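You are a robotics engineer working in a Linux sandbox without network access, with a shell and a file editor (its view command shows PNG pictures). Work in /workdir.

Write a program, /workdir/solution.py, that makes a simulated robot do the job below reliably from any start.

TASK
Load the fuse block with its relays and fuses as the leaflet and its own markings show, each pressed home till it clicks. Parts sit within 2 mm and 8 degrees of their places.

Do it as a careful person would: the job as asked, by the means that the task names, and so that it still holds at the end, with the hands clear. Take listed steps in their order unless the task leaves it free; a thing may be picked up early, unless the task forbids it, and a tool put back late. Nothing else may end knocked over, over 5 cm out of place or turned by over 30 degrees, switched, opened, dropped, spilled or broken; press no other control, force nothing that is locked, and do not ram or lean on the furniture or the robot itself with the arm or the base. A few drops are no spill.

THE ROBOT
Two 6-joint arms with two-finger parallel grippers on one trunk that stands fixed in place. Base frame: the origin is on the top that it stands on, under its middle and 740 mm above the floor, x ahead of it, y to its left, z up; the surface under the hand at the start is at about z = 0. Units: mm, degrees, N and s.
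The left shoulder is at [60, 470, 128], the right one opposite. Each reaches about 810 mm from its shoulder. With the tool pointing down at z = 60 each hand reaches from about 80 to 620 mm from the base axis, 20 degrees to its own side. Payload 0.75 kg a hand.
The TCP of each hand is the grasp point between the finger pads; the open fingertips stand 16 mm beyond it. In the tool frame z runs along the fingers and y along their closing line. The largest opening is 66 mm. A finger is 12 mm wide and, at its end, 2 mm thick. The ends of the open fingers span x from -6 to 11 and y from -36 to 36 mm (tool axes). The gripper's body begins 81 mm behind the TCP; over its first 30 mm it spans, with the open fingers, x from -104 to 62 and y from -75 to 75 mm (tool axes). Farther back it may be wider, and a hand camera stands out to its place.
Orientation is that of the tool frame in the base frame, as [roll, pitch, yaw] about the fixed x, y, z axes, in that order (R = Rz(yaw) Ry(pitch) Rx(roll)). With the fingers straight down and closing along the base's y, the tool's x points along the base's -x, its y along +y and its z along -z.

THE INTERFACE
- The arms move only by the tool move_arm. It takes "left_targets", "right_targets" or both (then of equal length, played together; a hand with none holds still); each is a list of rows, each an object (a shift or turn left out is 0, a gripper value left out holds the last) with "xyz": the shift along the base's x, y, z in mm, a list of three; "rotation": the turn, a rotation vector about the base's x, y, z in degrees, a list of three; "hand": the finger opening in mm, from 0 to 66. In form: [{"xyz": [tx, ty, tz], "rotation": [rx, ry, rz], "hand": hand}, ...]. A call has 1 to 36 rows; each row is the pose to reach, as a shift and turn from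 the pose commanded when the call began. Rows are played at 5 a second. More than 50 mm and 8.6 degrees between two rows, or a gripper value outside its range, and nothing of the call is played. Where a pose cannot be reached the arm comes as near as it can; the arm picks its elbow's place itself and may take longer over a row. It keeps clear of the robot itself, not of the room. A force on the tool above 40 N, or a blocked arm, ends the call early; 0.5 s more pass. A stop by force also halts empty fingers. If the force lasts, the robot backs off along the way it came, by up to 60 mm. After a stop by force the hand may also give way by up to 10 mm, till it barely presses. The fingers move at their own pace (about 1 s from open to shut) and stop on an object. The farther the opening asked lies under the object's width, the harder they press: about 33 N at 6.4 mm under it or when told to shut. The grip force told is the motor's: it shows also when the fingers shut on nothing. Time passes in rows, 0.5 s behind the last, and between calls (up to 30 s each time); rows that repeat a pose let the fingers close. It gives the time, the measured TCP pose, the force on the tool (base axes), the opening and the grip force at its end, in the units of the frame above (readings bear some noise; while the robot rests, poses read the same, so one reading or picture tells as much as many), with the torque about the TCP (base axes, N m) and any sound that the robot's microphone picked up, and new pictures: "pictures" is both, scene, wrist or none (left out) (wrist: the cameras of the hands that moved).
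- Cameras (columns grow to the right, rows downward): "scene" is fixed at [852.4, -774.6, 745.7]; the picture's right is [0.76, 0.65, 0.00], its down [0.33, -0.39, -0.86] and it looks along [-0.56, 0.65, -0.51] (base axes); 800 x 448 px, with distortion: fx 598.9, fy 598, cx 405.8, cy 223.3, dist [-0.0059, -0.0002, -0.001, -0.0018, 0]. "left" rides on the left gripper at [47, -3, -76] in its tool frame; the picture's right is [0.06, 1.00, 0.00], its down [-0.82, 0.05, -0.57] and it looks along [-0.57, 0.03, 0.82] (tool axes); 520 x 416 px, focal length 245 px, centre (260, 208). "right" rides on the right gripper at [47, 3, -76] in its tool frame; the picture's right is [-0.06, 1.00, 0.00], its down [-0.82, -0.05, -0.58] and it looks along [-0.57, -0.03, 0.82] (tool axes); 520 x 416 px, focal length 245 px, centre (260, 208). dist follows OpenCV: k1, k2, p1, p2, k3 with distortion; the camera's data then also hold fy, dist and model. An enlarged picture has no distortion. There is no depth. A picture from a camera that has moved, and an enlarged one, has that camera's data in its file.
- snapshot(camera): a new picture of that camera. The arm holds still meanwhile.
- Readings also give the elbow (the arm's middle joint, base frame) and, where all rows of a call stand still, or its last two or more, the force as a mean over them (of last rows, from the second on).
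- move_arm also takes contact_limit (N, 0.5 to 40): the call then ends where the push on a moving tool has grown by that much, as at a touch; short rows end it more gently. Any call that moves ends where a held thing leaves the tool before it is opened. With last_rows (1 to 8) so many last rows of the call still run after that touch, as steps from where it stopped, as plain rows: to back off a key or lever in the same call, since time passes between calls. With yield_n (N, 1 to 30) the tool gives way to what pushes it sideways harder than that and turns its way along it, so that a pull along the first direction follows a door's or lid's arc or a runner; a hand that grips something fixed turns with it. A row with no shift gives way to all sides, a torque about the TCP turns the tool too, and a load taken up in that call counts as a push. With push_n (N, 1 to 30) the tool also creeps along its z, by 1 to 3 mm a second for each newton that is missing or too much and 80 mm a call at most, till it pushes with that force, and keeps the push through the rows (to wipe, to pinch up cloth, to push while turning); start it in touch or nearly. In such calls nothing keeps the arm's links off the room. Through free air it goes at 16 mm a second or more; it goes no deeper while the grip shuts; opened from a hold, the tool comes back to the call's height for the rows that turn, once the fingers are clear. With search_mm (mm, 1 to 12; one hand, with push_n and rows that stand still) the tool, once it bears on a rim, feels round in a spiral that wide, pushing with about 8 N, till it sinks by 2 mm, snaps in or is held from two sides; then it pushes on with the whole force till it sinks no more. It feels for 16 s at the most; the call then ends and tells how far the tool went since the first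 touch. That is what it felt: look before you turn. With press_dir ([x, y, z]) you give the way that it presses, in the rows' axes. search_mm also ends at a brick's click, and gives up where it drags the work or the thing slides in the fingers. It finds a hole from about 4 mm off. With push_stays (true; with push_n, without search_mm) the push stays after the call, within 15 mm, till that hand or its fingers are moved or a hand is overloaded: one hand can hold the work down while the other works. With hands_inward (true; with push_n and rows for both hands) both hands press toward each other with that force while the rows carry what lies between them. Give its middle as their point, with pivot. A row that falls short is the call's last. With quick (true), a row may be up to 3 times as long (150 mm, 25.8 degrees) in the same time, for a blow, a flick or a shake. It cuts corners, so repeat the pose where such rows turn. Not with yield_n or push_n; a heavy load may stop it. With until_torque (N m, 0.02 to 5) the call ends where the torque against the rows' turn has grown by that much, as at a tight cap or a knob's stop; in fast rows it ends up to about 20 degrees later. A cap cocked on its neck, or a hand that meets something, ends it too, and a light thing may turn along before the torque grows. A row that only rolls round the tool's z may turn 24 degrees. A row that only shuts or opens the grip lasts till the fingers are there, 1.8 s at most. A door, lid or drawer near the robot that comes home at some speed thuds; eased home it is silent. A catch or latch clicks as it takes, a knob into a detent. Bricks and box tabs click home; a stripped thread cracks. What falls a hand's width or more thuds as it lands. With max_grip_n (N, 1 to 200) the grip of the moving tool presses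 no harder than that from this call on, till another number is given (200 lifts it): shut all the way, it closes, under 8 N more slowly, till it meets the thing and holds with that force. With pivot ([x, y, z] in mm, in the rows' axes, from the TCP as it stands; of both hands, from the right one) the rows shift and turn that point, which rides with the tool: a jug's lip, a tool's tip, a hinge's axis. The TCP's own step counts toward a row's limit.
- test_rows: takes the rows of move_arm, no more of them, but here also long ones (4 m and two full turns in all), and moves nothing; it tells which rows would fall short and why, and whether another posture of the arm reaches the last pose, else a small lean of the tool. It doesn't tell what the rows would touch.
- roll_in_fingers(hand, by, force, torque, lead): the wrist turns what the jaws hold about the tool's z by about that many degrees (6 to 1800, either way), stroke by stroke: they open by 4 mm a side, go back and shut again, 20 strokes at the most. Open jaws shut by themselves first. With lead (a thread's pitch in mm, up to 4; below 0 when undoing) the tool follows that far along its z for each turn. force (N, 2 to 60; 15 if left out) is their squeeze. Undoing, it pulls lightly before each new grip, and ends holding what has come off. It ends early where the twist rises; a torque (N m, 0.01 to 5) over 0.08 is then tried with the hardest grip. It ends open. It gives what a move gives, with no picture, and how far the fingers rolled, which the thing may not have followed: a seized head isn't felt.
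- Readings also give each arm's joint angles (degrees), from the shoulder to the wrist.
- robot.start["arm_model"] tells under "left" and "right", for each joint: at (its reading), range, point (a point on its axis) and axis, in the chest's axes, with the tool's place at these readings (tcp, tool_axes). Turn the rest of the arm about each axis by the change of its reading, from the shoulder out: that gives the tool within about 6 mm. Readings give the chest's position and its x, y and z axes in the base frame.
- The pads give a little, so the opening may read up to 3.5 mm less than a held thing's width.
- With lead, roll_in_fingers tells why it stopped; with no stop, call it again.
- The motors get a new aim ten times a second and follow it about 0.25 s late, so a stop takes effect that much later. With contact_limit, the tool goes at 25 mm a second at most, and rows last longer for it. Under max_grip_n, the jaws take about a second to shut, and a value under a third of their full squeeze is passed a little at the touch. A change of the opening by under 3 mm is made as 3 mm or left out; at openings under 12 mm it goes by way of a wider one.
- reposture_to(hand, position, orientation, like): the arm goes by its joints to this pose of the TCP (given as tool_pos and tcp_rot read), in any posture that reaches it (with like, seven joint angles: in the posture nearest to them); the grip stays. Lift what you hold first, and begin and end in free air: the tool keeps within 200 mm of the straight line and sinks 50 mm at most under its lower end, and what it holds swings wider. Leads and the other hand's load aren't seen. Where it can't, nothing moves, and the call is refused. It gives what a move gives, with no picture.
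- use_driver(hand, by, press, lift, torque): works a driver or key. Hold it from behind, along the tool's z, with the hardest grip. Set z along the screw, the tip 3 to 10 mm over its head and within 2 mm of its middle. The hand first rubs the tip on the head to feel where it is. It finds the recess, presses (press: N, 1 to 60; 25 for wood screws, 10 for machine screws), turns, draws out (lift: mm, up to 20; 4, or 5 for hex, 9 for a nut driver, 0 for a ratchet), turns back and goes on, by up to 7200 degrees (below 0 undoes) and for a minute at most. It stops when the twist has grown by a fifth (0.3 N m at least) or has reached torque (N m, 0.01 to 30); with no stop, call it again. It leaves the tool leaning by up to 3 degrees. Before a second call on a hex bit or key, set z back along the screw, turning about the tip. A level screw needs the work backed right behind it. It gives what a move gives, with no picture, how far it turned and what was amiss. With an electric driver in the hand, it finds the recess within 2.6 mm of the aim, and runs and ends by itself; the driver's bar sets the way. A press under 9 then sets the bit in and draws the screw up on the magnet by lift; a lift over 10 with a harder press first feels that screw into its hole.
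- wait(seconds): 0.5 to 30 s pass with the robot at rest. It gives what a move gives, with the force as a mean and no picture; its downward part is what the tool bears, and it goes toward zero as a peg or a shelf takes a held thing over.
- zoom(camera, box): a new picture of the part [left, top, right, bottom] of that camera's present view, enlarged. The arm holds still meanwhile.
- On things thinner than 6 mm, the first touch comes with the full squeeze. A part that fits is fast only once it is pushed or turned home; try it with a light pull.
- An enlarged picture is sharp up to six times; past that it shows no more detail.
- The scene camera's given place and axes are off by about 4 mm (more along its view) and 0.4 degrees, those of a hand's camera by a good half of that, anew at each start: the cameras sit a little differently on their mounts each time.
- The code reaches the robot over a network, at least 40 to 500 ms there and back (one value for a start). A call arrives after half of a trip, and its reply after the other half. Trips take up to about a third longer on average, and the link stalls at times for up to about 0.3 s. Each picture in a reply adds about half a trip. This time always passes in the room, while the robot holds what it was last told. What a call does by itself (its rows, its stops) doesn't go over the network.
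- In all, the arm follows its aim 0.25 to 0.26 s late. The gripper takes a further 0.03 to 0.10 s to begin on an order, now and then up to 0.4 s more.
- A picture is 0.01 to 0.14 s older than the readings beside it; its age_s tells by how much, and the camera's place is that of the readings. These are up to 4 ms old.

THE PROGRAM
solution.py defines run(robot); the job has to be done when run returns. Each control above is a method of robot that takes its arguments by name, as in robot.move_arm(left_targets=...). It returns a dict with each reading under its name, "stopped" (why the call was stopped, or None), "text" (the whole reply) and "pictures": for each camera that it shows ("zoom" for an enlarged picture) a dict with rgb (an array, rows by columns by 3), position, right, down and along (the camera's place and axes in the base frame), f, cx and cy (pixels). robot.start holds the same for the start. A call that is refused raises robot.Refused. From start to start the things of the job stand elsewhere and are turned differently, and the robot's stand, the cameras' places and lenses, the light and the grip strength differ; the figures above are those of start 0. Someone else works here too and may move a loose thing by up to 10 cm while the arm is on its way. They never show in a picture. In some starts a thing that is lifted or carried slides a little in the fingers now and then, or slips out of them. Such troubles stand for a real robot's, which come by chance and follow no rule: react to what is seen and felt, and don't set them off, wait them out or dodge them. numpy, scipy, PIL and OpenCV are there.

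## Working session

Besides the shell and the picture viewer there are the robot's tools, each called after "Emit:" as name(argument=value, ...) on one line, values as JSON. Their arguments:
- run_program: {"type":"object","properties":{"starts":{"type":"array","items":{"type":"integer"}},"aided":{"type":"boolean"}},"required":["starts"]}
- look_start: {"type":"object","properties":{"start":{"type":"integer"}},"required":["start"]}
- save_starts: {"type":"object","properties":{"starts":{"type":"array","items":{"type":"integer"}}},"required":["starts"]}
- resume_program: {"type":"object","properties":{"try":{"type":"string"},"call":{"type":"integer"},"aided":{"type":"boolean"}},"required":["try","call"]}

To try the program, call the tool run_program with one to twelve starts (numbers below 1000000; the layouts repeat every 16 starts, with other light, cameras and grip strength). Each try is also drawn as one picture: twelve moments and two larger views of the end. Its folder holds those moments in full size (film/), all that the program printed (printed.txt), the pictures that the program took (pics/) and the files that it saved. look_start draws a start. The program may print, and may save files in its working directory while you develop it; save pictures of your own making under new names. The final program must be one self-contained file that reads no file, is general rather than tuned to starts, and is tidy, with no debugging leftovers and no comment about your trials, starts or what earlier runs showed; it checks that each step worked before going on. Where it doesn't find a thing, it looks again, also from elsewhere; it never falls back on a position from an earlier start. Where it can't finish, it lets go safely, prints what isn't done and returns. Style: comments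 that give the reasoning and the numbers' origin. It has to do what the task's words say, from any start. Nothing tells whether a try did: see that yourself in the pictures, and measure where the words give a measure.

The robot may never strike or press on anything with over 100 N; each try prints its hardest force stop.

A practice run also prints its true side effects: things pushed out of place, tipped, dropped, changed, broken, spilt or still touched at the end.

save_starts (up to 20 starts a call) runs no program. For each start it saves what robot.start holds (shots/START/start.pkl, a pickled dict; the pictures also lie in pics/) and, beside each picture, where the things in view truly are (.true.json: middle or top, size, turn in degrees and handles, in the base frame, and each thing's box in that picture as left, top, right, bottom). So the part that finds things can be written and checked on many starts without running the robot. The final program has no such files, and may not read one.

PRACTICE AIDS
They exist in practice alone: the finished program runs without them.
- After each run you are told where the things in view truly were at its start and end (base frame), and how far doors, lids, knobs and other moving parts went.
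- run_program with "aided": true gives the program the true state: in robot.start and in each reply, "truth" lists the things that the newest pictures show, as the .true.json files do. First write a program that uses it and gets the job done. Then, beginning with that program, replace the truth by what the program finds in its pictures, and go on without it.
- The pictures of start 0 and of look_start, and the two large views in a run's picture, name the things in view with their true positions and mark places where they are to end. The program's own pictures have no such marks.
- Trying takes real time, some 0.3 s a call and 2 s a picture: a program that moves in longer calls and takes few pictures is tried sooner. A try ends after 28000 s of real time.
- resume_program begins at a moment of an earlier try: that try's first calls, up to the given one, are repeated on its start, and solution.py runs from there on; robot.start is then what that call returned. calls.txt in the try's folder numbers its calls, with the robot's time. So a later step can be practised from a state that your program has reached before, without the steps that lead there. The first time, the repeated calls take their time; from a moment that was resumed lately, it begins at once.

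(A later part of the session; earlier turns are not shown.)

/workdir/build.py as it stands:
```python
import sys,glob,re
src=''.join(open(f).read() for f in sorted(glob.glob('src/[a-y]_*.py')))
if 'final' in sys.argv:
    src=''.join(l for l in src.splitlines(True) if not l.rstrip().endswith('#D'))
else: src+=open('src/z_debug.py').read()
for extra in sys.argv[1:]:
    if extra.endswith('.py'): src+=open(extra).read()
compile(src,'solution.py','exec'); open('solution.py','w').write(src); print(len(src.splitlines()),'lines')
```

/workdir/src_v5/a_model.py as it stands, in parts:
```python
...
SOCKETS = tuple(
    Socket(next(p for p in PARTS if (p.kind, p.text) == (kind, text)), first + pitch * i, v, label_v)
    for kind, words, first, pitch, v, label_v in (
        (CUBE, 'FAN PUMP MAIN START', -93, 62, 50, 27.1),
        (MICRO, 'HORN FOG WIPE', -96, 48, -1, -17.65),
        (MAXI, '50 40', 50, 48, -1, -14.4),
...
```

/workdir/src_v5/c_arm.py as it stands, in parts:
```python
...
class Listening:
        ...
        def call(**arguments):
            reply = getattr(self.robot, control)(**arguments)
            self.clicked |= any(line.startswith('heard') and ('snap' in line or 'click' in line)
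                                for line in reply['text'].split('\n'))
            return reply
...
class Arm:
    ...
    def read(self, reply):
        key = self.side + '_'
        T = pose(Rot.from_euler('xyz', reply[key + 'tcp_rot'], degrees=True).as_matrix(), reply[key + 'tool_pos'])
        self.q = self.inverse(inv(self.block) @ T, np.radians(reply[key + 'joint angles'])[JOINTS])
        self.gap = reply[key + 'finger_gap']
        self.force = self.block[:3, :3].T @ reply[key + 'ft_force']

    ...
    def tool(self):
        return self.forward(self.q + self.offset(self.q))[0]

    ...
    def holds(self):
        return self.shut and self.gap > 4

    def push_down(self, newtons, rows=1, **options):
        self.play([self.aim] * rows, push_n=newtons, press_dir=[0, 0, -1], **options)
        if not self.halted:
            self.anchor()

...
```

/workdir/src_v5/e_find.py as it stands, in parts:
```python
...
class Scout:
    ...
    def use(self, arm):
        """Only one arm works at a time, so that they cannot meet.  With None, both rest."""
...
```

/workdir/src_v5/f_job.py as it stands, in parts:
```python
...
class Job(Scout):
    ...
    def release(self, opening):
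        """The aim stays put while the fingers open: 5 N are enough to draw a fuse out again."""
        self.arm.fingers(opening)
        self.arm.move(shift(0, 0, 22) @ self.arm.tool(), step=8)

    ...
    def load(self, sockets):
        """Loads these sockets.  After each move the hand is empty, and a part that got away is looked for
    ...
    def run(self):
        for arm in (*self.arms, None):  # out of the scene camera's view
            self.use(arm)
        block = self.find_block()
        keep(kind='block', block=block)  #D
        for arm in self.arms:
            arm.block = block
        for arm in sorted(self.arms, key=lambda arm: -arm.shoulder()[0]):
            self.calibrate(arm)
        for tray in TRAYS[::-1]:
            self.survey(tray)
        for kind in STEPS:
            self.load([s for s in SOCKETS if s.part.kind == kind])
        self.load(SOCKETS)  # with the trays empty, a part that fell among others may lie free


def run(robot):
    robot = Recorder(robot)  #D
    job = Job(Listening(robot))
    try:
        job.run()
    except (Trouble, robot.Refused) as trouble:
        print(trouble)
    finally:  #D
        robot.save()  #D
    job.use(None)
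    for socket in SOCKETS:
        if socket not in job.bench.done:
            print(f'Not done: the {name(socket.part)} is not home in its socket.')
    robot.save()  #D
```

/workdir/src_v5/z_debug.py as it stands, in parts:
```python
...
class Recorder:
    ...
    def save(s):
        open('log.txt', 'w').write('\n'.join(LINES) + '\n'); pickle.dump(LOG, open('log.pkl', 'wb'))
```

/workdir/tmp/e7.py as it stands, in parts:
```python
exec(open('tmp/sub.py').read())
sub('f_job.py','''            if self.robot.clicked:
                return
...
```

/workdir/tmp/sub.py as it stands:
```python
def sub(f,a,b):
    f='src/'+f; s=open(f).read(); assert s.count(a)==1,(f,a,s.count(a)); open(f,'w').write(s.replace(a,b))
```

```bash
cd /workdir && cat src/c_arm.py src/d_plan.py
```

```text
# ---------------------------------------------------------------------- the arms

JOINTS = [0, 1, 3, 4, 5, 6]  # the third of the seven readings is no joint
TIP = 16  # the fingertips stand so far beyond the TCP
STRETCH = 598  # wrist to shoulder: 606 is a straight elbow, where nothing can be steered
# Friction and weight stop each joint short of its aim: by about the first row when it has been
# turning back, by the second when forward.  Each move improves these figures.
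LAGS = np.radians([[-.2, -2.4, -.85, -.2, -.2, -.15], [.2, 0, 0, .2, .2, .15]])
STIFFNESS = np.array([200, 220, 350, 65, 85, 70]) * 1000.  # N mm for each radian that a joint is off its aim


class Listening:
    """The robot, with an ear for a click in any of its replies."""

    def __init__(self, robot):
        self.robot, self.start, self.Refused = robot, robot.start, robot.Refused
        self.clicked = False  # since this was last cleared

    def __getattr__(self, control):
        def call(**arguments):
            reply = getattr(self.robot, control)(**arguments)
            self.clicked |= any(line.startswith('heard') and ('snap' in line or 'click' in line)
                                for line in reply['text'].split('\n'))
            return reply
        return call


class Arm:
    """One arm, steered by its true pose, which it learns from its pictures of the block."""

    def __init__(self, robot, side):
        self.robot, self.side = robot, side
        start = robot.start
        model = start['arm_model'][side]
        chest = pose(Rot.from_matrix(np.array(start['chest axes']).T).as_matrix(), start['chest position'])
        self.zero = np.radians(model['at'])[JOINTS]
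        self.limits = np.radians(model['range'])[JOINTS]
        self.points = apply(chest, np.array(model['point'])[JOINTS])
        self.axes = np.array(model['axis'])[JOINTS] @ chest[:3, :3].T
        self.axes /= np.linalg.norm(self.axes, axis=1)[:, None]
        self.home = chest @ pose(Rot.from_matrix(np.array(model['tool_axes']).T).as_matrix(), model['tcp'])
        self.wrist = apply(inv(self.home), self.points[4])
        self.block = np.eye(4)  # the block's pose in the base frame, once it is found
        self.sightings, self.weights, self.misplaced = [], None, np.zeros(6)
        self.read(start)
        self.aim = None  # the joint angles last commanded
        self.halted = False  # whether the last call was stopped or fell short
        self.shut = False  # whether the fingers were last told to shut
        self.lags, self.sense = LAGS.copy(), np.ones(6, int)
        self.mount = inv(self.forward(self.q)[0]) @ View(start['pictures'][side]).given
        # It rests beside its own shoulder and above what stands there, a 200 mm can at the most.
        self.rest = self.inverse(shift(260, 370 * np.sign(self.points[1][1]), 260) @ turn('y', 180), self.q)

    def forward(self, q):
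        """The tool's pose at these joint angles, and its Jacobian."""
        T, points, axes = inv(self.block), [], []
        for point, axis, angle in zip(self.points, self.axes, q - self.zero):
            points.append(apply(T, point))
            axes.append(T[:3, :3] @ axis)
            R = cv2.Rodrigues(axis * angle)[0]
            T = T @ pose(R, point - R @ point)
        T = T @ self.home
        return T, np.vstack([np.cross(axes, T[:3, 3] - np.array(points)).T, np.transpose(axes)])

    def inverse(self, goal, q):
        q, weight = np.array(q, float), np.array([1, 1, 1, 200, 200, 200])  # the hand is 200 long
        for _ in range(60):
            T, J = self.forward(q)
            miss = difference(goal, T) * weight
            if abs(miss).max() < 1e-3:
                break
            J = J * weight[:, None]
            step = np.linalg.solve(J.T @ J + np.eye(6), J.T @ miss)
            q = np.clip(q + step * min(1, .3 / (abs(step).max() + 1e-12)), *self.limits.T)
        return q

    def read(self, reply):
        key = self.side + '_'
        T = pose(Rot.from_euler('xyz', reply[key + 'tcp_rot'], degrees=True).as_matrix(), reply[key + 'tool_pos'])
        self.q = self.inverse(inv(self.block) @ T, np.radians(reply[key + 'joint angles'])[JOINTS])
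        self.gap = reply[key + 'finger_gap']
        self.force = self.block[:3, :3].T @ reply[key + 'ft_force']

    # The true joint angles differ from those read by fixed offsets (1 degree near the shoulder, up
    # to 5 in the wrist), by a part that changes with the posture, and by the 10 mm or so that the
    # scene camera misplaced the block.  A Gaussian process over the sightings holds all three.

    @staticmethod
    def covariance(qa, qb):
        near = np.exp(-((qa[:, None] - qb) ** 2).sum(2) / (2 * .45 ** 2))
        return np.kron(1 + .1 * near, np.diag(np.radians([1, 1, 1.3, 2.5, 2, 3]) ** 2))

    def learn(self, camera):
        """Takes in where the camera truly is now.  The newest sighting is matched exactly."""
        earlier, spread = self.sightings[-39:], np.array([8, 8, 2, 0, 0, 0])
        for _ in range(3):  # the errors are too large for one linear step
            offset = self.offset(self.q)
            T, J = self.forward(self.q + offset)
            self.sightings = earlier + [(self.q, J, difference(camera @ inv(self.mount), T) + J @ offset + self.misplaced)]
            qs, Js, errors = map(np.array, zip(*self.sightings))
            J, S = block_diag(*Js), np.tile(np.diag(spread), (len(qs), 1))
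            noise = np.diag([np.radians(.3) ** 2] * 6 * len(earlier) + [1e-9] * 6)
            weights = np.linalg.solve(J @ (self.covariance(qs, qs) + noise) @ J.T + S @ S.T, errors.ravel())
            misplaced = spread * (S.T @ weights)
            self.block = self.block @ shift(*(self.misplaced - misplaced)[:3])
            self.misplaced, self.weights = misplaced, (qs, J.T @ weights)

    def offset(self, q):
        if self.weights is None:
            return np.zeros(6)
        qs, weights = self.weights
        return self.covariance(q[None], qs) @ weights

    def tool(self):
        return self.forward(self.q + self.offset(self.q))[0]

    def camera(self):
        return self.tool() @ self.mount

    def joints(self, T, near):
        """The readings at which the tool truly has the pose T."""
        true = q = self.inverse(T, near)
        for _ in range(3):
            q = true - self.offset(q)
        return q

    def shoulder(self):
        return apply(inv(self.block), self.points[1])

    def stretch(self, T):
        return np.linalg.norm(apply(T, self.wrist) - self.shoulder())

    def within_reach(self, T):
        """T, drawn level toward the shoulder as far as the arm's length asks."""
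        way = apply(T, self.wrist) - self.shoulder()
        level = np.hypot(*way[:2])
        over = max(0, level - np.sqrt(max(STRETCH ** 2 - way[2] ** 2, 0)))
        return shift(*(-way[:2] * over / level), 0) @ T

    def posture(self, T):
        """The joint angles for T with the wrist well bent and no joint near its stop; None if there are none."""
        for roll in (0, -2, 2):
            q = self.inverse(T, np.r_[self.zero[:5], roll])
            if abs(self.forward(q)[0] - T).max() < .01 and (abs(q[:, None] - self.limits) > .1).all():
                return q if q[4] > .3 and abs(q[3]) < 1.6 else None
        return None

    def down(self, tilt):
        """Fingers down and closing along v, the camera on the shoulder's side; the tilt leans
        the hand toward the shoulder, which lengthens the reach."""
        return turn('z', 0 if self.shoulder()[0] > 0 else 180) @ turn('x', 180) @ turn('y', -tilt)

    def anchor(self):
        """Aims where the tool is.  Rows count from the last aim, which a push or a stop, of either arm,
        shifts by up to 35 mm without telling where; only reposture_to takes a pose outright."""
        T, like = self.block @ self.forward(self.q)[0], np.insert(np.degrees(self.q), 2, 0)
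        self.aim = self.q.copy()
        try:
            self.read(self.robot.reposture_to(hand=self.side, position=T[:3, 3].tolist(), like=like.tolist(),
                                              orientation=Rot.from_matrix(T[:3, :3]).as_euler('xyz', degrees=True).tolist()))
        except self.robot.Refused:
            log('  anchor refused', sys.exc_info()[1])  #D
            pass  # at the edge of its reach the robot has put its aim near the tool by itself

    def rows(self, path):
        origin = self.block @ self.forward(self.aim)[0]
        return [{'xyz': (T[:3, 3] - origin[:3, 3]).tolist(),
                 'rotation': np.degrees(to_twist(T @ inv(origin))[3:]).tolist()} for T in path]

    def play(self, aims, hand=None, **options):
        """Sends joint aims as rows, under the limits of 50 mm and 8.6 degrees; 21 rows are less than half a turn."""
        path = [self.block @ self.forward(self.aim)[0]]
        for q in aims:
            path += between(path[-1], self.block @ self.forward(q)[0], 48, 8.4)
        for first in range(1, len(path), 21):
            rows = self.rows(path[first:first + 21])
            if hand is not None:
                rows[0]['hand'], self.shut = float(hand), hand == 0
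            reply = self.robot.move_arm(**{self.side + '_targets': rows}, **options)
            self.read(reply)
            remark(self, reply)  #D
            self.halted = bool(reply['stopped']) or 'out of reach' in reply['text']
            if self.halted:
                self.anchor()
                if 'left the tool' in (reply['stopped'] or ''):
                    raise Trouble('it slipped out of the fingers')
                return
            self.aim = self.inverse(inv(self.block) @ path[first:first + 21][-1], self.q)

    def leverage(self, q):
        """The shoulder's lag grows with the level distance of the wrist, which is 470 mm for LAGS."""
        level = np.hypot(*(apply(self.forward(q)[0], self.wrist) - self.shoulder())[:2])
        return np.array([1, level / 470, 1, 1, 1, 1])

    def lead(self, q):
        return self.lags[self.sense, range(6)] * self.leverage(q)

    def move(self, *poses, step=30, **options):
        """Goes straight through the poses, step mm to a row.  Ends within 1 to 3 mm of the last."""
        aims, q, here = [], self.q, self.tool()
        for T in map(self.within_reach, poses):
            turned = np.zeros(6)  # how far each joint has gone in its present sense
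            for i, on_the_way in enumerate(between(here, T, step, 6)):
                goal = self.joints(on_the_way, q)
                self.sense = np.where(abs(goal - q) > 3e-4, goal > q, self.sense)
                turned = np.where(turned * (goal - q) > 0, turned, 0) + goal - q
                if i == 0:
                    aims.append(q + self.lead(q))  # takes up the lags first, or the path would bend
                aims.append(goal + self.lead(goal))
                q = goal
            here = T
        self.play(aims + aims[-1:], **options)
        miss = np.linalg.norm((self.tool() - here)[:3, 3])
        keep(kind='move', miss=(self.tool() - here)[:3, 3], lags=self.lags.copy(), side=self.side, step=step, halted=self.halted, goal=q, q=self.q, aim=self.aim, sense=self.sense.copy(), turned=turned, lev=self.leverage(q)[1], options=options)  #D
        if miss > 5: log('  move miss', (self.tool() - here)[:3, 3], np.degrees(q - self.q), self.sense)  #D
        if self.halted:
            return
        self.halted = miss > 14  # friction alone leaves 11 at the most
        if not self.halted:
            # More than half a degree at once comes from touching something, not from friction.
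            short = np.clip(q - self.q, -.009, .009) * (abs(turned) > .003)
            self.lags[self.sense, range(6)] += .5 * short / self.leverage(q)
            self.lags = np.clip(self.lags, LAGS - .008 - .6 * abs(LAGS), LAGS + .008 + .6 * abs(LAGS))
        if miss > 8:
            self.anchor()  # a blocked arm's aim is shifted too

    def rise(self, height):
        for extra in range(0, 50, 10):  # stretched out, the arm falls short
            if self.tool()[2, 3] > height - 6:
                return
            self.move(at_height(self.tool(), height + extra))
        raise Trouble(f'the {self.side} hand is caught')

    def aloft(self, T):
        """T, raised so that the hand is over all on the bench however the wrist is turned."""
        height = 220 + np.linalg.norm(self.wrist) - (T[2, :3] @ self.wrist)
        return self.within_reach(at_height(T, max(T[2, 3], height)))

    def swing(self, posture):
        """Rises and turns each joint evenly to these angles; a straight way could run into a joint's stop."""
        self.move(self.aloft(self.tool()))
        self.play(np.linspace(self.q, posture, int(abs(posture - self.q).max() / .1) + 2)[1:])

    def park(self):
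        if abs(self.q - self.rest).max() > .1:
            self.swing(self.rest)

    def clear_of_robot(self, hand, spare):
        """Whether these points of the hand keep off the arm's own foot and the trunk, which by test_rows take
        105 and 60 mm round their axes, and pass in front of the camera's pole that stands on the trunk."""
        hand, foot, trunk = apply(self.block, hand), self.points[1], (0, 0)
        return not ((apart(hand, foot) < 105 + spare) & (hand[:, 2] < 90)
                    | (apart(hand, trunk) < 60) & (hand[:, 2] < 50)
                    | (apart(hand, foot) > apart(trunk, foot) - 45) & (hand[:, 0] < 5 + 2 * spare)).any()

    def meets_robot(self, T):
        """Whether the arm would meet the robot's body on its way down to T, or 6 mm nearer to its foot."""
        inward = (self.shoulder() - T[:3, 3]) * [1, 1, 0]
        poses = at_height(self.tool(), 200), at_height(T, 200), T, shift(*6 * inward / np.linalg.norm(inward)) @ T
        path = [self.block @ self.forward(self.joints(self.within_reach(P), q))[0]
                for P, q in zip(poses, [self.q] + 3 * [self.posture(T)])]
        reply = self.robot.test_rows(**{self.side + '_targets': self.rows(path)})
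        if 'short' in reply['text']: log('  test', reply['text'][:300].replace('\n', ' '))  #D
        return "robot's body" in reply['text']

    def fingers(self, opening):
        self.play([self.aim] * 3, hand=opening)

    def holds(self):
        return self.shut and self.gap > 4

    def push_down(self, newtons, rows=1, **options):
        self.play([self.aim] * rows, push_n=newtons, press_dir=[0, 0, -1], **options)
        if not self.halted:
            self.anchor()

    def press(self, T):
        """Presses down from the pose T, ever harder, till it clicks; a fit takes up to 25 N, and the robot
        stops at 40.  Each joint is aimed past its place by what it will give under that force.  Merely
        aiming lower would tilt the hand by 5 degrees and add a quarter sideways, which jams the blades."""
        q = self.joints(T, self.q)
        give = -self.forward(q + self.offset(q))[1][2] / STIFFNESS
        for newtons in (8, 14, 19, 23, 27, 30, 33):
            self.play([q + newtons * give] * 4)
            log('  press', newtons, self.force, self.tool()[:3, 3] - T[:3, 3], angle(T, self.tool()))  #D
            if self.robot.clicked or self.halted or self.force[2] > 34:
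                break
        self.play([self.q] * 2)

    def look(self, point=None, radius=None):
        """A picture from the hand's camera; with a point, enlarged round it."""
        if point is None:
            return View(self.robot.snapshot(camera=self.side)['pictures'][self.side])
        box = View(self.robot.start['pictures'][self.side]).box(inv(self.camera()), point, radius)
        return View(self.robot.zoom(camera=self.side, box=box)['pictures']['zoom'])


# ---------------------------------------------------------------------- planning

# The gripper's body in the tool's frame: the camera's arm and the fingers' rail.
BODY = np.array([(x, y, z) for x in np.linspace(-104, 62, 9) for y in (-35, -12, 12, 35) for z in (-81, -111)]
                + [(x, y, -81) for x in (-35, -12, 12, 35) for y in (-75, -55, 55, 75)])
PAD = np.array([(x, 0, z) for x in np.arange(-5.5, 6) for z in np.arange(-3.5, TIP)])  # a point to each square mm
# The tool's turns in a part's frame, each with its tilt off the part's axis: with the fingers on two
# opposite sides of the part, or on its two ends, for one that lies along a wall.
GRIPS = ([(tilt, turn('z', roll) @ turn('x', 180) @ turn('y', -tilt))
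          for roll in (0, 180, 90, 270) for tilt in range(-180, 180, 2)]
         + [(90, turn('z', roll) @ turn('x', end)) for roll in range(0, 360, 10) for end in (90, -90)])
SPOTS = np.array([(u, v, 0.) for v in (-165, -235) for u in range(-360, 361, 60)]  # bare bench: before the block
                 + [(u, v, 0.) for u in (-460, -400, 400, 460) for v in range(-60, 181, 60)])  # and beyond the trays

# grip: the tool's pose in the part's frame.  goal: the part's pose afterwards; None to tumble it.
Transfer = namedtuple('Transfer', 'arm grip opening goal')


def finger_points(*gaps):
    """The fingers' outline in the tool's frame: 12 mm wide, 2 mm thick at the end, then thicker."""
    return np.array([(x, side * (gap / 2 + out), TIP - back) for gap in gaps for x in (-6, 6) for side in (-1, 1)
                     for back in (0, 8, 16, 32) for out in (0, 2 + .3 * back)])


def lean(T):
    """How far the fingers are from pointing straight down, in degrees."""
    return np.degrees(np.arccos(np.clip(-T[2, 2], -1, 1)))


class Bench:
    """What stands where, and which grips that leaves room for."""

    def __init__(self, arms):
        self.arms = arms
        self.loose = {}  # for each socket, its part's pose, while it is known and in no hand
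        self.pockets = []  # (kind, pose) of the pockets in which parts were found
        self.done = set()
        self.failed = []  # (arm, tool pose) of the grips that did not work
        self.leaflet = LEAFLET

    def note(self, part, T):
        """Takes in a part that was read in a tray, unless one is known to be there; pockets are 40 apart."""
        socket = next((s for s in SOCKETS if s.part == part and s not in self.done and s not in self.loose), None)
        if socket is None or any(np.hypot(*(T - other)[:2, 3]) < 22 for other in self.loose.values()):
            return False
        self.forget(T)
        self.loose[socket] = T
        self.pockets.append((part.kind, T))
        return True

    def forget(self, pocket):
        self.pockets = [(kind, P) for kind, P in self.pockets if np.hypot(*(P - pocket)[:2, 3]) > 22]

    def parts(self):
        return [*((s.part, seat(s)) for s in self.done), *((s.part, T) for s, T in self.loose.items())]

    def tops(self, points, margin=0):
        """The height of what stands under each point."""
        spans = [corners(part.kind, T) for part, T in self.parts()]
        B = np.array([*FIXTURES, *((0, self.leaflet + back + 200, 340, 200, 20 + 2 * back) for back in range(0, 140, 10)),
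                      *((*P.mean(0)[:2], *np.ptp(P, axis=0)[:2] / 2, P[:, 2].max()) for P in spans)])
        return ((abs(np.array(points)[:, None, :2] - B[:, :2]) < B[:, 2:4] + margin).all(2) * B[:, 4]).max(1)

    def room(self, T, points, margin):
        P = apply(T, points)
        return (P[:, 2] - self.tops(P, margin)).min()

    def allows(self, arm, T, spare=20):
        """Whether the arm can come down to the tool pose T, the last 25 mm straight."""
        return (max(arm.stretch(T), arm.stretch(shift(0, 0, 25) @ T)) < STRETCH - 6
                and arm.clear_of_robot(apply(T, np.vstack([BODY, finger_points(66)])), spare)
                and self.room(T, BODY, 8) > 3
                and all(arm.posture(P) is not None for P in (T, arm.within_reach(at_height(T, max(T[2, 3], 130))))))

    def rested(self, kind, T, eye):
        """A lying part's pose, slid along the line of sight, where it is 8 mm uncertain, onto what is under it."""
        P, sight = corners(kind, T), T[:3, 3] - eye
        gap = P[:, 2].min() - self.tops([P.mean(0)])[0]
        return shift(*sight * -gap / sight[2]) @ T if abs(gap) < 8 and not standing(T) else T

    def fit_grip(self, kind, R, ends):
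        """The deepest grip with the turn R that suits the part's poses at both ends, and the fingers' opening."""
        width = abs(R[:3, 1]) @ kind.size
        # The fingers cross the part's axis half way down the grip, so that a push does not turn it.
        depths = [(width if abs(R[2, 1]) > .5 else kind.body) / 2]
        if any(map(standing, ends)):
            depth = (kind.stored - TRAY_TOP - 4.5 - 6 * np.sin(np.radians(lean(R)))) / 2
            depths = [depth] if all(map(standing, ends)) else [depth, depth + 3, depth + 6]
        for opening in (width + 20, width + 12, width + 7):
            found = []
            for depth in depths:
                grip = shift(0, 0, -depth) @ R @ shift(0, 0, 10 - TIP)
                # A standing part leaves the fingertips 4.5 mm to spare; beside a lying one they all but touch.
                lack = max(((4.5 if standing(T) else 1) - self.room(T @ grip, finger_points(width, opening), 1))
                           / -(T @ grip)[2, 2] for T in ends)
                grip = grip @ shift(0, 0, -max(lack, 0))
                inside = abs(apply(grip, PAD) + [0, 0, kind.body / 2]) < np.array([*kind.size[:2], kind.body]) / 2
                found.append((inside.all(1).sum(), grip))
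            area, grip = max(found, key=lambda f: f[0])
            if area > 45:  # a third of the usual grip still holds a few grams
                return grip, opening
        return None

    def transfers(self, kind, source, goal, inserting=False):
        """The ways to bring a part from source to goal with one grip, the most upright first."""
        ends, ranked = [T for T in (source, goal) if T is not None], []
        for tilt, R in GRIPS:
            steepest = max(lean(T @ R) for T in ends)
            for arm in self.arms if steepest < 56 else ():
                # At a socket the camera is on the shoulder's side, whence it sees the deck and the part's top.
                if inserting and not (-22 < tilt and angle(R, arm.down(tilt)) < 1):
                    continue
                blind = not -110 < tilt <= 50  # the camera does not see the part's top
                if goal is None:  # leaning back now, the hand can tumble it farther
                    cost = steepest + abs(20 - np.degrees(np.arcsin((source @ R)[2, 0]))) * 2
                elif blind and standing(goal):
                    continue
                else:
                    cost = steepest ** 2 / 30 + 8 * (arm.shoulder()[0] * source[0, 3] < 0) + 40 * blind
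                stretch = max(arm.stretch(T @ R) for T in ends)
                if stretch > STRETCH + 30:
                    continue
                cost += max(stretch - 555, 0) ** 2 / 100  # over its last 40 mm the arm is ever harder to steer
                cost += 30 * sum(other is arm and angle(T, source @ R) < 7 and np.linalg.norm((T - source)[:3, 3]) < 40
                                 for other, T in self.failed)
                ranked.append((cost, arm, R))
        for _, arm, R in sorted(ranked, key=lambda r: r[0]):
            fitted = self.fit_grip(kind, R, ends)
            if fitted and all(self.allows(arm, T @ fitted[0], 0 if standing(source) else 20) for T in ends):
                yield Transfer(arm, *fitted, goal)

    def direct(self, socket, source):
        return self.transfers(socket.part.kind, source, seat(socket), inserting=True)

    def empty_pockets(self, kind):
        """The poses in which a part of this kind could be stood in a pocket, the right way round first."""
        empty = [P for k, P in self.pockets
                 if k == kind and all(np.hypot(*(P - T)[:2, 3]) > 30 for T in self.loose.values())]
        turns = (0, 90, 270, 180) if kind.size[0] == kind.size[1] else (0, 180)
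        return [P @ turn('z', yaw) for yaw in turns for P in empty]

    def bare_spots(self, point, distance=0):
        """Places on the bench where a hand has room all round; first those so far from the point."""
        spots = [p for p, ahead in zip(SPOTS, apply(self.arms[0].block, SPOTS))
                 if ahead[0] > 110 and apart(ahead, (0, 0)) > 200 and self.tops([p], 40)[0] == 0
                 and all(apart(p, arm.shoulder()) > 230 for arm in self.arms)]
        return sorted(spots, key=lambda p: abs(apart(p, point) - distance))

    def lying_poses(self, kind, source):
        """Poses on the bare bench to which a part can be carried, on the side on which it lies now."""
        sides = sorted(ON_ITS_SIDES, key=lambda R: -R[2, :3] @ source[2, :3])[:1 if abs(source[2, 2]) < .7 else 4]
        return [at_height(shift(*p) @ turn('z', yaw) @ R @ shift(0, 0, kind.body / 2), abs(R[2, :3]) @ kind.size / 2)
                for p in self.bare_spots(source[:3, 3]) for R in sides for yaw in range(0, 360, 45)]

    def routes(self, socket, source):
        """The first moves by which a part can come to its socket, those of the shortest routes first."""
        kind = socket.part.kind
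        self.leaflet = max(LEAFLET, corners(kind, source)[:, 1].max() + 20)  # it does not stand where the part lies
        if source[2, 2] < -.9:  # its lettering is hidden, so it is a lump of unknown turn
            yield from self.transfers(kind._replace(size=(40, 40, 40), body=kind.size[1]), source, None)
            return
        yield from self.direct(socket, source)
        pockets = [P for P in self.empty_pockets(kind) if not standing(source) or angle(P, source) > 45
                   or np.linalg.norm((P - source)[:3, 3]) > 15]
        for pocket in sorted(pockets, key=lambda P: next((lean(way.grip) for way in self.direct(socket, P)), 90)):
            yield from self.transfers(kind, source, pocket)
        for lying in self.lying_poses(kind, source) if any(self.transfers(kind, source, None)) else ():
            if any(self.transfers(kind, source, lying)) and any(any(self.transfers(kind, lying, P)) for P in pockets):
                yield from self.transfers(kind, source, lying)

    def next_of(self, waiting, arm):
        """Which of these sockets to load now: one whose part leaves room for the others.  The arm at work
        goes on if it can, with its farthest socket, so that its camera hangs over empty ones."""
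        def first_way(socket):
            source = self.loose.pop(socket)
            way = next(self.direct(socket, source), None)
            self.loose[socket] = source
            return way

        ways = {s: first_way(s) for s in waiting if s in self.loose}
        ready = sorted((s for s in ways if ways[s]),
                       key=lambda s: (ways[s].arm is not arm, s.u * np.sign(ways[s].arm.shoulder()[0])))
        for socket in ready:
            self.done.add(socket)
            harmless = all(first_way(other) for other in ready if other != socket)
            self.done.remove(socket)
            if harmless:
                return socket
        return (ready or waiting)[0]
```

```bash
cd /workdir && cat src/e_find.py src/z_debug.py; cat tmp/sum.py tmp/sub.py
```

```text
# ------------------------------------------------------ getting about and finding

CLEAR = 88  # all that hangs from a hand travels at this height, 15 over the seated relays
GOOD_FACE = .75  # the right word explains over 0.85 of the contrast


class Scout:
    """Moves the arms over the bench and finds out where things are."""

    def __init__(self, robot):
        self.robot = robot
        self.arms = [Arm(robot, 'left'), Arm(robot, 'right')]
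        self.arm = None  # the one that is at work
        self.bench = Bench(self.arms)

    def use(self, arm):
        """Only one arm works at a time, so that they cannot meet.  With None, both rest."""
        if arm is not self.arm:
            if self.arm is not None:
                self.arm.park()
            self.arm = arm
            if arm is not None:
                arm.anchor()

    def travel(self, T, hand=None):
        """Goes over everything to T, or to above it."""
        arm = self.arm
        hanging = 38 if arm.holds() else TIP  # a held relay's blades end 38 mm under the TCP
        height = CLEAR + max(hanging, *(-(BODY @ P[2, :3]).min() for P in (arm.tool(), T)))
        arm.rise(height)
        posture = arm.posture(T)
        if posture is not None and (abs(posture - arm.q).max() > 1.75 or angle(arm.tool(), T) > 75):
            arm.swing(arm.inverse(arm.aloft(T), posture))
            arm.move(arm.aloft(T), at_height(T, max(T[2, 3], height)), hand=hand)
        else:
            here = arm.tool()
            arm.move(at_height(here, max(here[2, 3], height)), at_height(T, max(T[2, 3], height)), hand=hand)

    def overlook(self, point, distance, arms=None):
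        """Brings the point into the upper third of a hand's picture, which the fingers leave free.
        Tells whether an arm gets there."""
        for arm in arms or sorted(self.arms, key=lambda arm: np.linalg.norm(arm.shoulder() - point)):
            sight = apply(arm.mount, np.array([0, -.41, .91]) * distance)
            for tilt in (*range(0, 61, 5), -10, -20, -30):
                T = shift(*point) @ arm.down(tilt) @ shift(*-sight)
                if self.bench.allows(arm, at_height(T, max(T[2, 3], CLEAR + TIP))):
                    self.use(arm)
                    self.travel(T, hand=66)
                    return True
        return False

    # ---- the block

    def find_block(self):
        """The block's pose in the base frame, from the scene camera or else from the hands'."""
        scene = View(self.robot.start['pictures']['scene'])
        middle = (250, 0)  # of the bench that both arms reach

        def enlarged(point, radius):
            box = scene.box(inv(scene.given), point, radius)
            return View(self.robot.zoom(camera='scene', box=box)['pictures']['zoom'])

        def confirmed(view, guess):
            T, letters = fit_deck(view, rough_deck(view, inv(view.given) @ guess), 10, 1)
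            log('confirm', letters)  #D
            return at_height(aligned(view.given @ T, 2), 0) if letters >= 12 else None

        for guess in search_block(enlarged((*middle, DECK), 260), middle, 280):
            block = confirmed(enlarged(apply(guess, DECK_MIDDLE), 130), guess)
            if block is not None:
                return block
        for arm in self.arms:
            self.use(arm)
            side = np.sign(arm.shoulder()[1])
            for x, y in ((250, 200), (170, 100), (300, 100)):
                arm.move(shift(x, y * side, 250) @ turn('z', 90 * side) @ turn('x', 180), hand=66)
                view = arm.look()
                for guess in search_block(view, middle, 280):
                    block = confirmed(view, guess)
                    if block is not None:
                        return block
        raise Trouble('the fuse block was not found')

    def see_block(self, rough=False):
        """Corrects the arm's idea of its pose by a picture of the deck."""
        arm = self.arm
        view, T = arm.look(), inv(arm.camera())
        T, letters = fit_deck(view, rough_deck(view, T), 15, 4) if rough else fit_deck(view, T, 3, .7)
        if letters < (10 if rough else 2):
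            log('  no deck', letters)  #D
            return False
        old = arm.tool()  #D
        arm.learn(inv(T))
        log('  deck', letters, (arm.tool() - old)[:3, 3], np.degrees(to_twist(arm.tool() @ inv(old))[3:]))  #D
        return True

    def calibrate(self, arm):
        """Two good views of the deck, from two postures."""
        side, good = np.sign(arm.shoulder()[0]), 0
        for u, v, distance in ((50, -15, 210), (80, -15, 170), (20, -30, 200), (60, -45, 190), (90, 0, 220), (0, 0, 180)):
            good += self.overlook((side * u, v, DECK), distance, [arm]) and self.see_block(rough=True)
            if good == 2:
                return
        raise Trouble(f'the {arm.side} camera could not read the block')

    # ---- the parts

    def survey(self, tray):
        """Reads the parts that stand in a tray, half of it to a picture."""
        if not self.overlook((*tray, 38), 190):
            return
        found = []
        for middle in np.add(tray, [(0, -55), (0, 55)]):
            found += spot_parts(self.arm.look((*middle, 38), 70), inv(self.arm.camera()), middle, (70, 75))
        for score, part, T in sorted(found, key=lambda f: -f[0]):
            if self.bench.note(part, T):
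                log('stock', name(part), round(score, 2), T[:3, 3])  #D

    def measure(self, part, T, reach, slant=1.):
        """A part's pose, from a close picture of where it should be; None if it isn't there."""
        view, camera = self.arm.look(T[:3, 3], 16 + reach), self.arm.camera()
        # Its turn about the upright is open by 5 degrees, its slant by the given figure.
        spread = np.r_[8, 8, 8, np.maximum(5 * abs(T[2, :3]), slant)]
        seen, share = read_face(view, match_face(view, [inv(camera) @ T], part, reach, reach / 2), part, spread)
        log('  part', round(share, 2), (camera @ seen)[:3, 3], np.degrees(to_twist(camera @ seen)[3:]))  #D
        keep(kind='face', part=name(part), view=view, seen=seen, camera=camera, share=share, guess=T)  #D
        return camera @ seen if share > GOOD_FACE else None

    def scan(self, part, middle):
        """Points near middle at which the part may lie, by its colour, as (score, point)."""
        if not self.overlook(middle, 240):
            return []
        view, T = self.arm.look(), inv(self.arm.camera())
        keep(kind='scan', part=name(part), view=view, camera=self.arm.camera(), middle=middle, parts=[(name(p), P) for p, P in self.bench.parts()])  #D
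        # Its middle is about 10 mm over what it lies on: the bench, a tray or the deck.
        spots = [spot for z in (10, 30, 50) for spot in spot_colour(view, T, part, (*middle[:2], z))]
        return [(score, p) for score, p in spots if abs(self.bench.tops([p], -4)[0] + 10 - p[2]) < 12
                and all(np.hypot(*(P[:2, 3] - p[:2])) > (24 if other.colour == part.colour else 10)
                        for other, P in self.bench.parts())]

    def read_at(self, part, point, view):
        """The part's pose if its lettering shows near the point, whichever way it lies."""
        camera = self.arm.camera()
        poses = [inv(camera) @ shift(*point) @ turn('z', yaw) @ R @ shift(0, 0, part.kind.body / 2)
                 for R in (np.eye(4), *ON_ITS_SIDES) for yaw in range(0, 360, 8)]
        matches = match_face(view, [T for T in poses if facing(T) > .25], part, 14, 10)
        # The same word, or one much like it, also stands on the deck and on other parts.
        others = view.project(inv(camera), [(u, v, DECK) for _, u, v in LABELS]
                              + [apply(P, (0, other.lift, 0)) for other, P in self.bench.parts()])
        matches = [(score, T) for score, T in matches[:300]
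                   if apart(others, view.project(T, (0, part.lift, 0))).min() > 6 * view.f / T[2, 3]]
        seen, share = read_face(view, matches, part, (10, 10, 10, 6, 6, 6))
        log('  read at', point, round(share, 2), (camera @ seen)[:3, 3], np.degrees(to_twist(camera @ seen)[3:]))  #D
        keep(kind='orbit', part=name(part), view=view, seen=seen, camera=camera, share=share, point=point)  #D
        return self.bench.rested(part.kind, settled(camera @ seen), camera[:3, 3]) if share > .82 else None

    def walk_round(self, part, point):
        """Looks at the point from six sides, as far as the arms reach, until the part is read there.
        Gives its pose or None, and how well the point had its colour from all those sides."""
        unseen, colours = list(range(0, 360, 60)), []
        for arm in sorted(self.arms, key=lambda arm: arm is not self.arm):
            views = []
            for yaw in unseen:
                # From 90 mm aside the point shows between the open fingers.
                T = at_height(shift(*point) @ turn('z', yaw) @ shift(90, 0, 0) @ turn('x', 180), CLEAR + TIP)
                if self.bench.allows(arm, T) and self.bench.room(T, finger_points(66), 10) > 10:
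                    views.append((arm.posture(T)[5], yaw, T))
            for _, yaw, T in sorted(views, key=lambda v: v[0]):
                self.use(arm)
                self.travel(T, hand=66)
                unseen.remove(yaw)
                if apart(point, DECK_MIDDLE) < 200:
                    self.see_block(rough=True)
                view = arm.look(point, 36)
                found = self.read_at(part, point, view)
                if found is not None:
                    return found, 1
                colours.append(likeness(view.plan(inv(arm.camera()), point, (10, 10), 1, view.rgb), part).mean())
        log('  colours', np.array(colours))  #D
        return None, np.percentile(colours or [0], 25)

    def search(self, socket, hint):
        """Finds the socket's part: in a tray, round the hint, then all over the bench."""
        part, loose, tried = socket.part, self.bench.loose, []
        log('SEARCH', name(part), hint)  #D
        for tray in TRAYS:
            if socket not in loose and (hint is None or apart(hint, tray) < 160):
                self.survey(tray)
        # A picture covers 110 mm along u and 400 along v.
        near = [] if hint is None else [(hint[0] + du, hint[1] + dv, 10) for du, dv in ((-110, 0), (0, 50), (0, -50), (110, 0))]
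        for middles in (near, [(u, v, 10) for v in (0, -200) for u in range(-440, 441, 110)]):
            if socket in loose:
                return
            spots = sorted((spot for middle in middles for spot in self.scan(part, middle)), key=lambda s: -s[0])
            log('  spots', spots[:6])  #D
            if hint is not None and self.bench.tops([hint])[0] >= DECK:  # there a dark part shows by its lettering alone
                spots.insert(0, (0, np.r_[hint[:2], self.bench.tops([hint])[0] + 12]))
            hidden = []
            for score, point in spots:
                if len(hidden) < 5 and all(apart(point, other) > 15 for other in tried):
                    tried.append(point)
                    found, colour = self.walk_round(part, point)
                    if found is not None:
                        loose[socket] = found
                        return
                    hidden.append((min(score, colour), point))
            plain, point = max(hidden, key=lambda h: h[0], default=(0, None))
            if plain > .2:  # its colour is plain to see, so it stands on its lettering
                loose[socket] = at_height(shift(*point) @ turn('x', 180), self.bench.tops([point])[0])
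        if socket not in loose:
            raise Trouble('it was not found')


import pickle, time, sys
np.set_printoptions(precision=2, suppress=True, linewidth=200)
LOG = []; LINES = []
def log(*a):
    LINES.append(f'{Recorder.calls:4d} ' + ' '.join(str(round(float(x), 2)) if isinstance(x, (float, np.floating)) else str(x) for x in a))
def keep(**k):
    if 'view' in k:
        v = k.pop('view'); k['pic'] = dict(jpg=cv2.imencode('.png', v.rgb)[1], f=v.f, cx=v.centre[0], cy=v.centre[1])
    k['call'] = Recorder.calls; LOG.append(k)
def remark(arm, reply):
    note = [l for l in reply['text'].split('\n') if not l.startswith(('left_', 'right_', 'chest', 't:', 'stopped', 'stops so far')) and 'joints allow' not in l]
    if note or reply['stopped']: log('  !', (reply['stopped'] or '').replace('; the commanded pose is now the measured one', ' [reset]'), note, arm.force, arm.gap)
class Recorder:
    calls = 0
    def __init__(s, r): s.r = r; s.start = r.start; s.Refused = r.Refused; s.t0 = time.time(); LOG.append(dict(kind='start', r=r.start))
    def __getattr__(s, n):
        def call(**k):
            r = getattr(s.r, n)(**k); Recorder.calls += 1
            LOG.append(dict(kind=n, args=k, call=Recorder.calls, r={a: b for a, b in r.items() if a != 'pictures'})); return r
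        return call
    def save(s):
        open('log.txt', 'w').write('\n'.join(LINES) + '\n'); pickle.dump(LOG, open('log.pkl', 'wb'))
"""very compact: sum.py RUN"""
import sys,re
L=[]
for l in open(sys.argv[1]+'/log.txt'):
    t=re.sub(r'\s+',' ',l.strip()); m=re.match(r'\d+ read at (\[.*?\]) ([\d.]+)',t)
    t=re.sub(r'(\d\d)\.\d*',r'\1',t); t=re.sub(r'(\d\.\d)\d+',r'\1',t).replace('[ ','[').replace(' fuse','').replace(' relay','')
    if re.match(r'\d+ (==|DROPPED|TROUBLE|result|pocket|stood)',t) or (m and float(m.group(2))>.82): L.append(t[:130])
i=0;last=[]
while i<len(L):
    j=i+1
    while j<len(L) and ' result' in L[j]: j+=1
    if ' == ' in L[i] and j>i+1: print(L[i].split()[0],'ok',*L[i].split()[2:5]) if i and ' result' not in L[i-1] else None; i=j; continue
    key=re.sub(r'[-\d. ]+','',L[i])
    if last[-4:].count(key)<2: print(L[i])
    last.append(key); i+=1
def sub(f,a,b):
    f='src/'+f; s=open(f).read(); assert s.count(a)==1,(f,a,s.count(a)); open(f,'w').write(s.replace(a,b))
```

```bash
cd /workdir && cat > tmp/e1.py <<'EOF'
exec(open('tmp/sub.py').read())
sub('f_job.py','''        self.load(SOCKETS)  # with the trays empty, a part that fell among others may lie free

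''','''        self.load(SOCKETS)  # with the trays empty, a part that fell among others may lie free

    def let_go(self):
        """Lowers a part that is still held till it rests on whatever is under it, 80 mm to a call."""
        if self.arm is not None and self.arm.holds():
            for _ in range(int(self.arm.tool()[2, 3] / 80) + 1):
                self.arm.push_down(3, rows=25)
            self.release(min(self.arm.gap + 10, 66))

    def withdraw(self):
        self.use(None)

''')
sub('f_job.py','''    try:
        job.run()
    except (Trouble, robot.Refused) as trouble:
        print(trouble)
    finally:  #D
        robot.save()  #D
    job.use(None)
''','''    for stage in (job.run, job.let_go, job.withdraw):
        try:
            stage()
        except (Trouble, robot.Refused) as trouble:
            print(trouble)
        finally:  #D
            robot.save()  #D
''')
sub('f_job.py','''is not home in its socket.')
    robot.save()  #D''','''is not home in its socket.')''')
EOF
python tmp/e1.py && tail -22 src/f_job.py && python build.py
```

```text
        if self.arm is not None and self.arm.holds():
            for _ in range(int(self.arm.tool()[2, 3] / 80) + 1):
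                self.arm.push_down(3, rows=25)
            self.release(min(self.arm.gap + 10, 66))

    def withdraw(self):
        self.use(None)


def run(robot):
    robot = Recorder(robot)  #D
    job = Job(Listening(robot))
    for stage in (job.run, job.let_go, job.withdraw):
        try:
            stage()
        except (Trouble, robot.Refused) as trouble:
            print(trouble)
        finally:  #D
            robot.save()  #D
    for socket in SOCKETS:
        if socket not in job.bench.done:
            print(f'Not done: the {name(socket.part)} is not home in its socket.')
1557 lines
```

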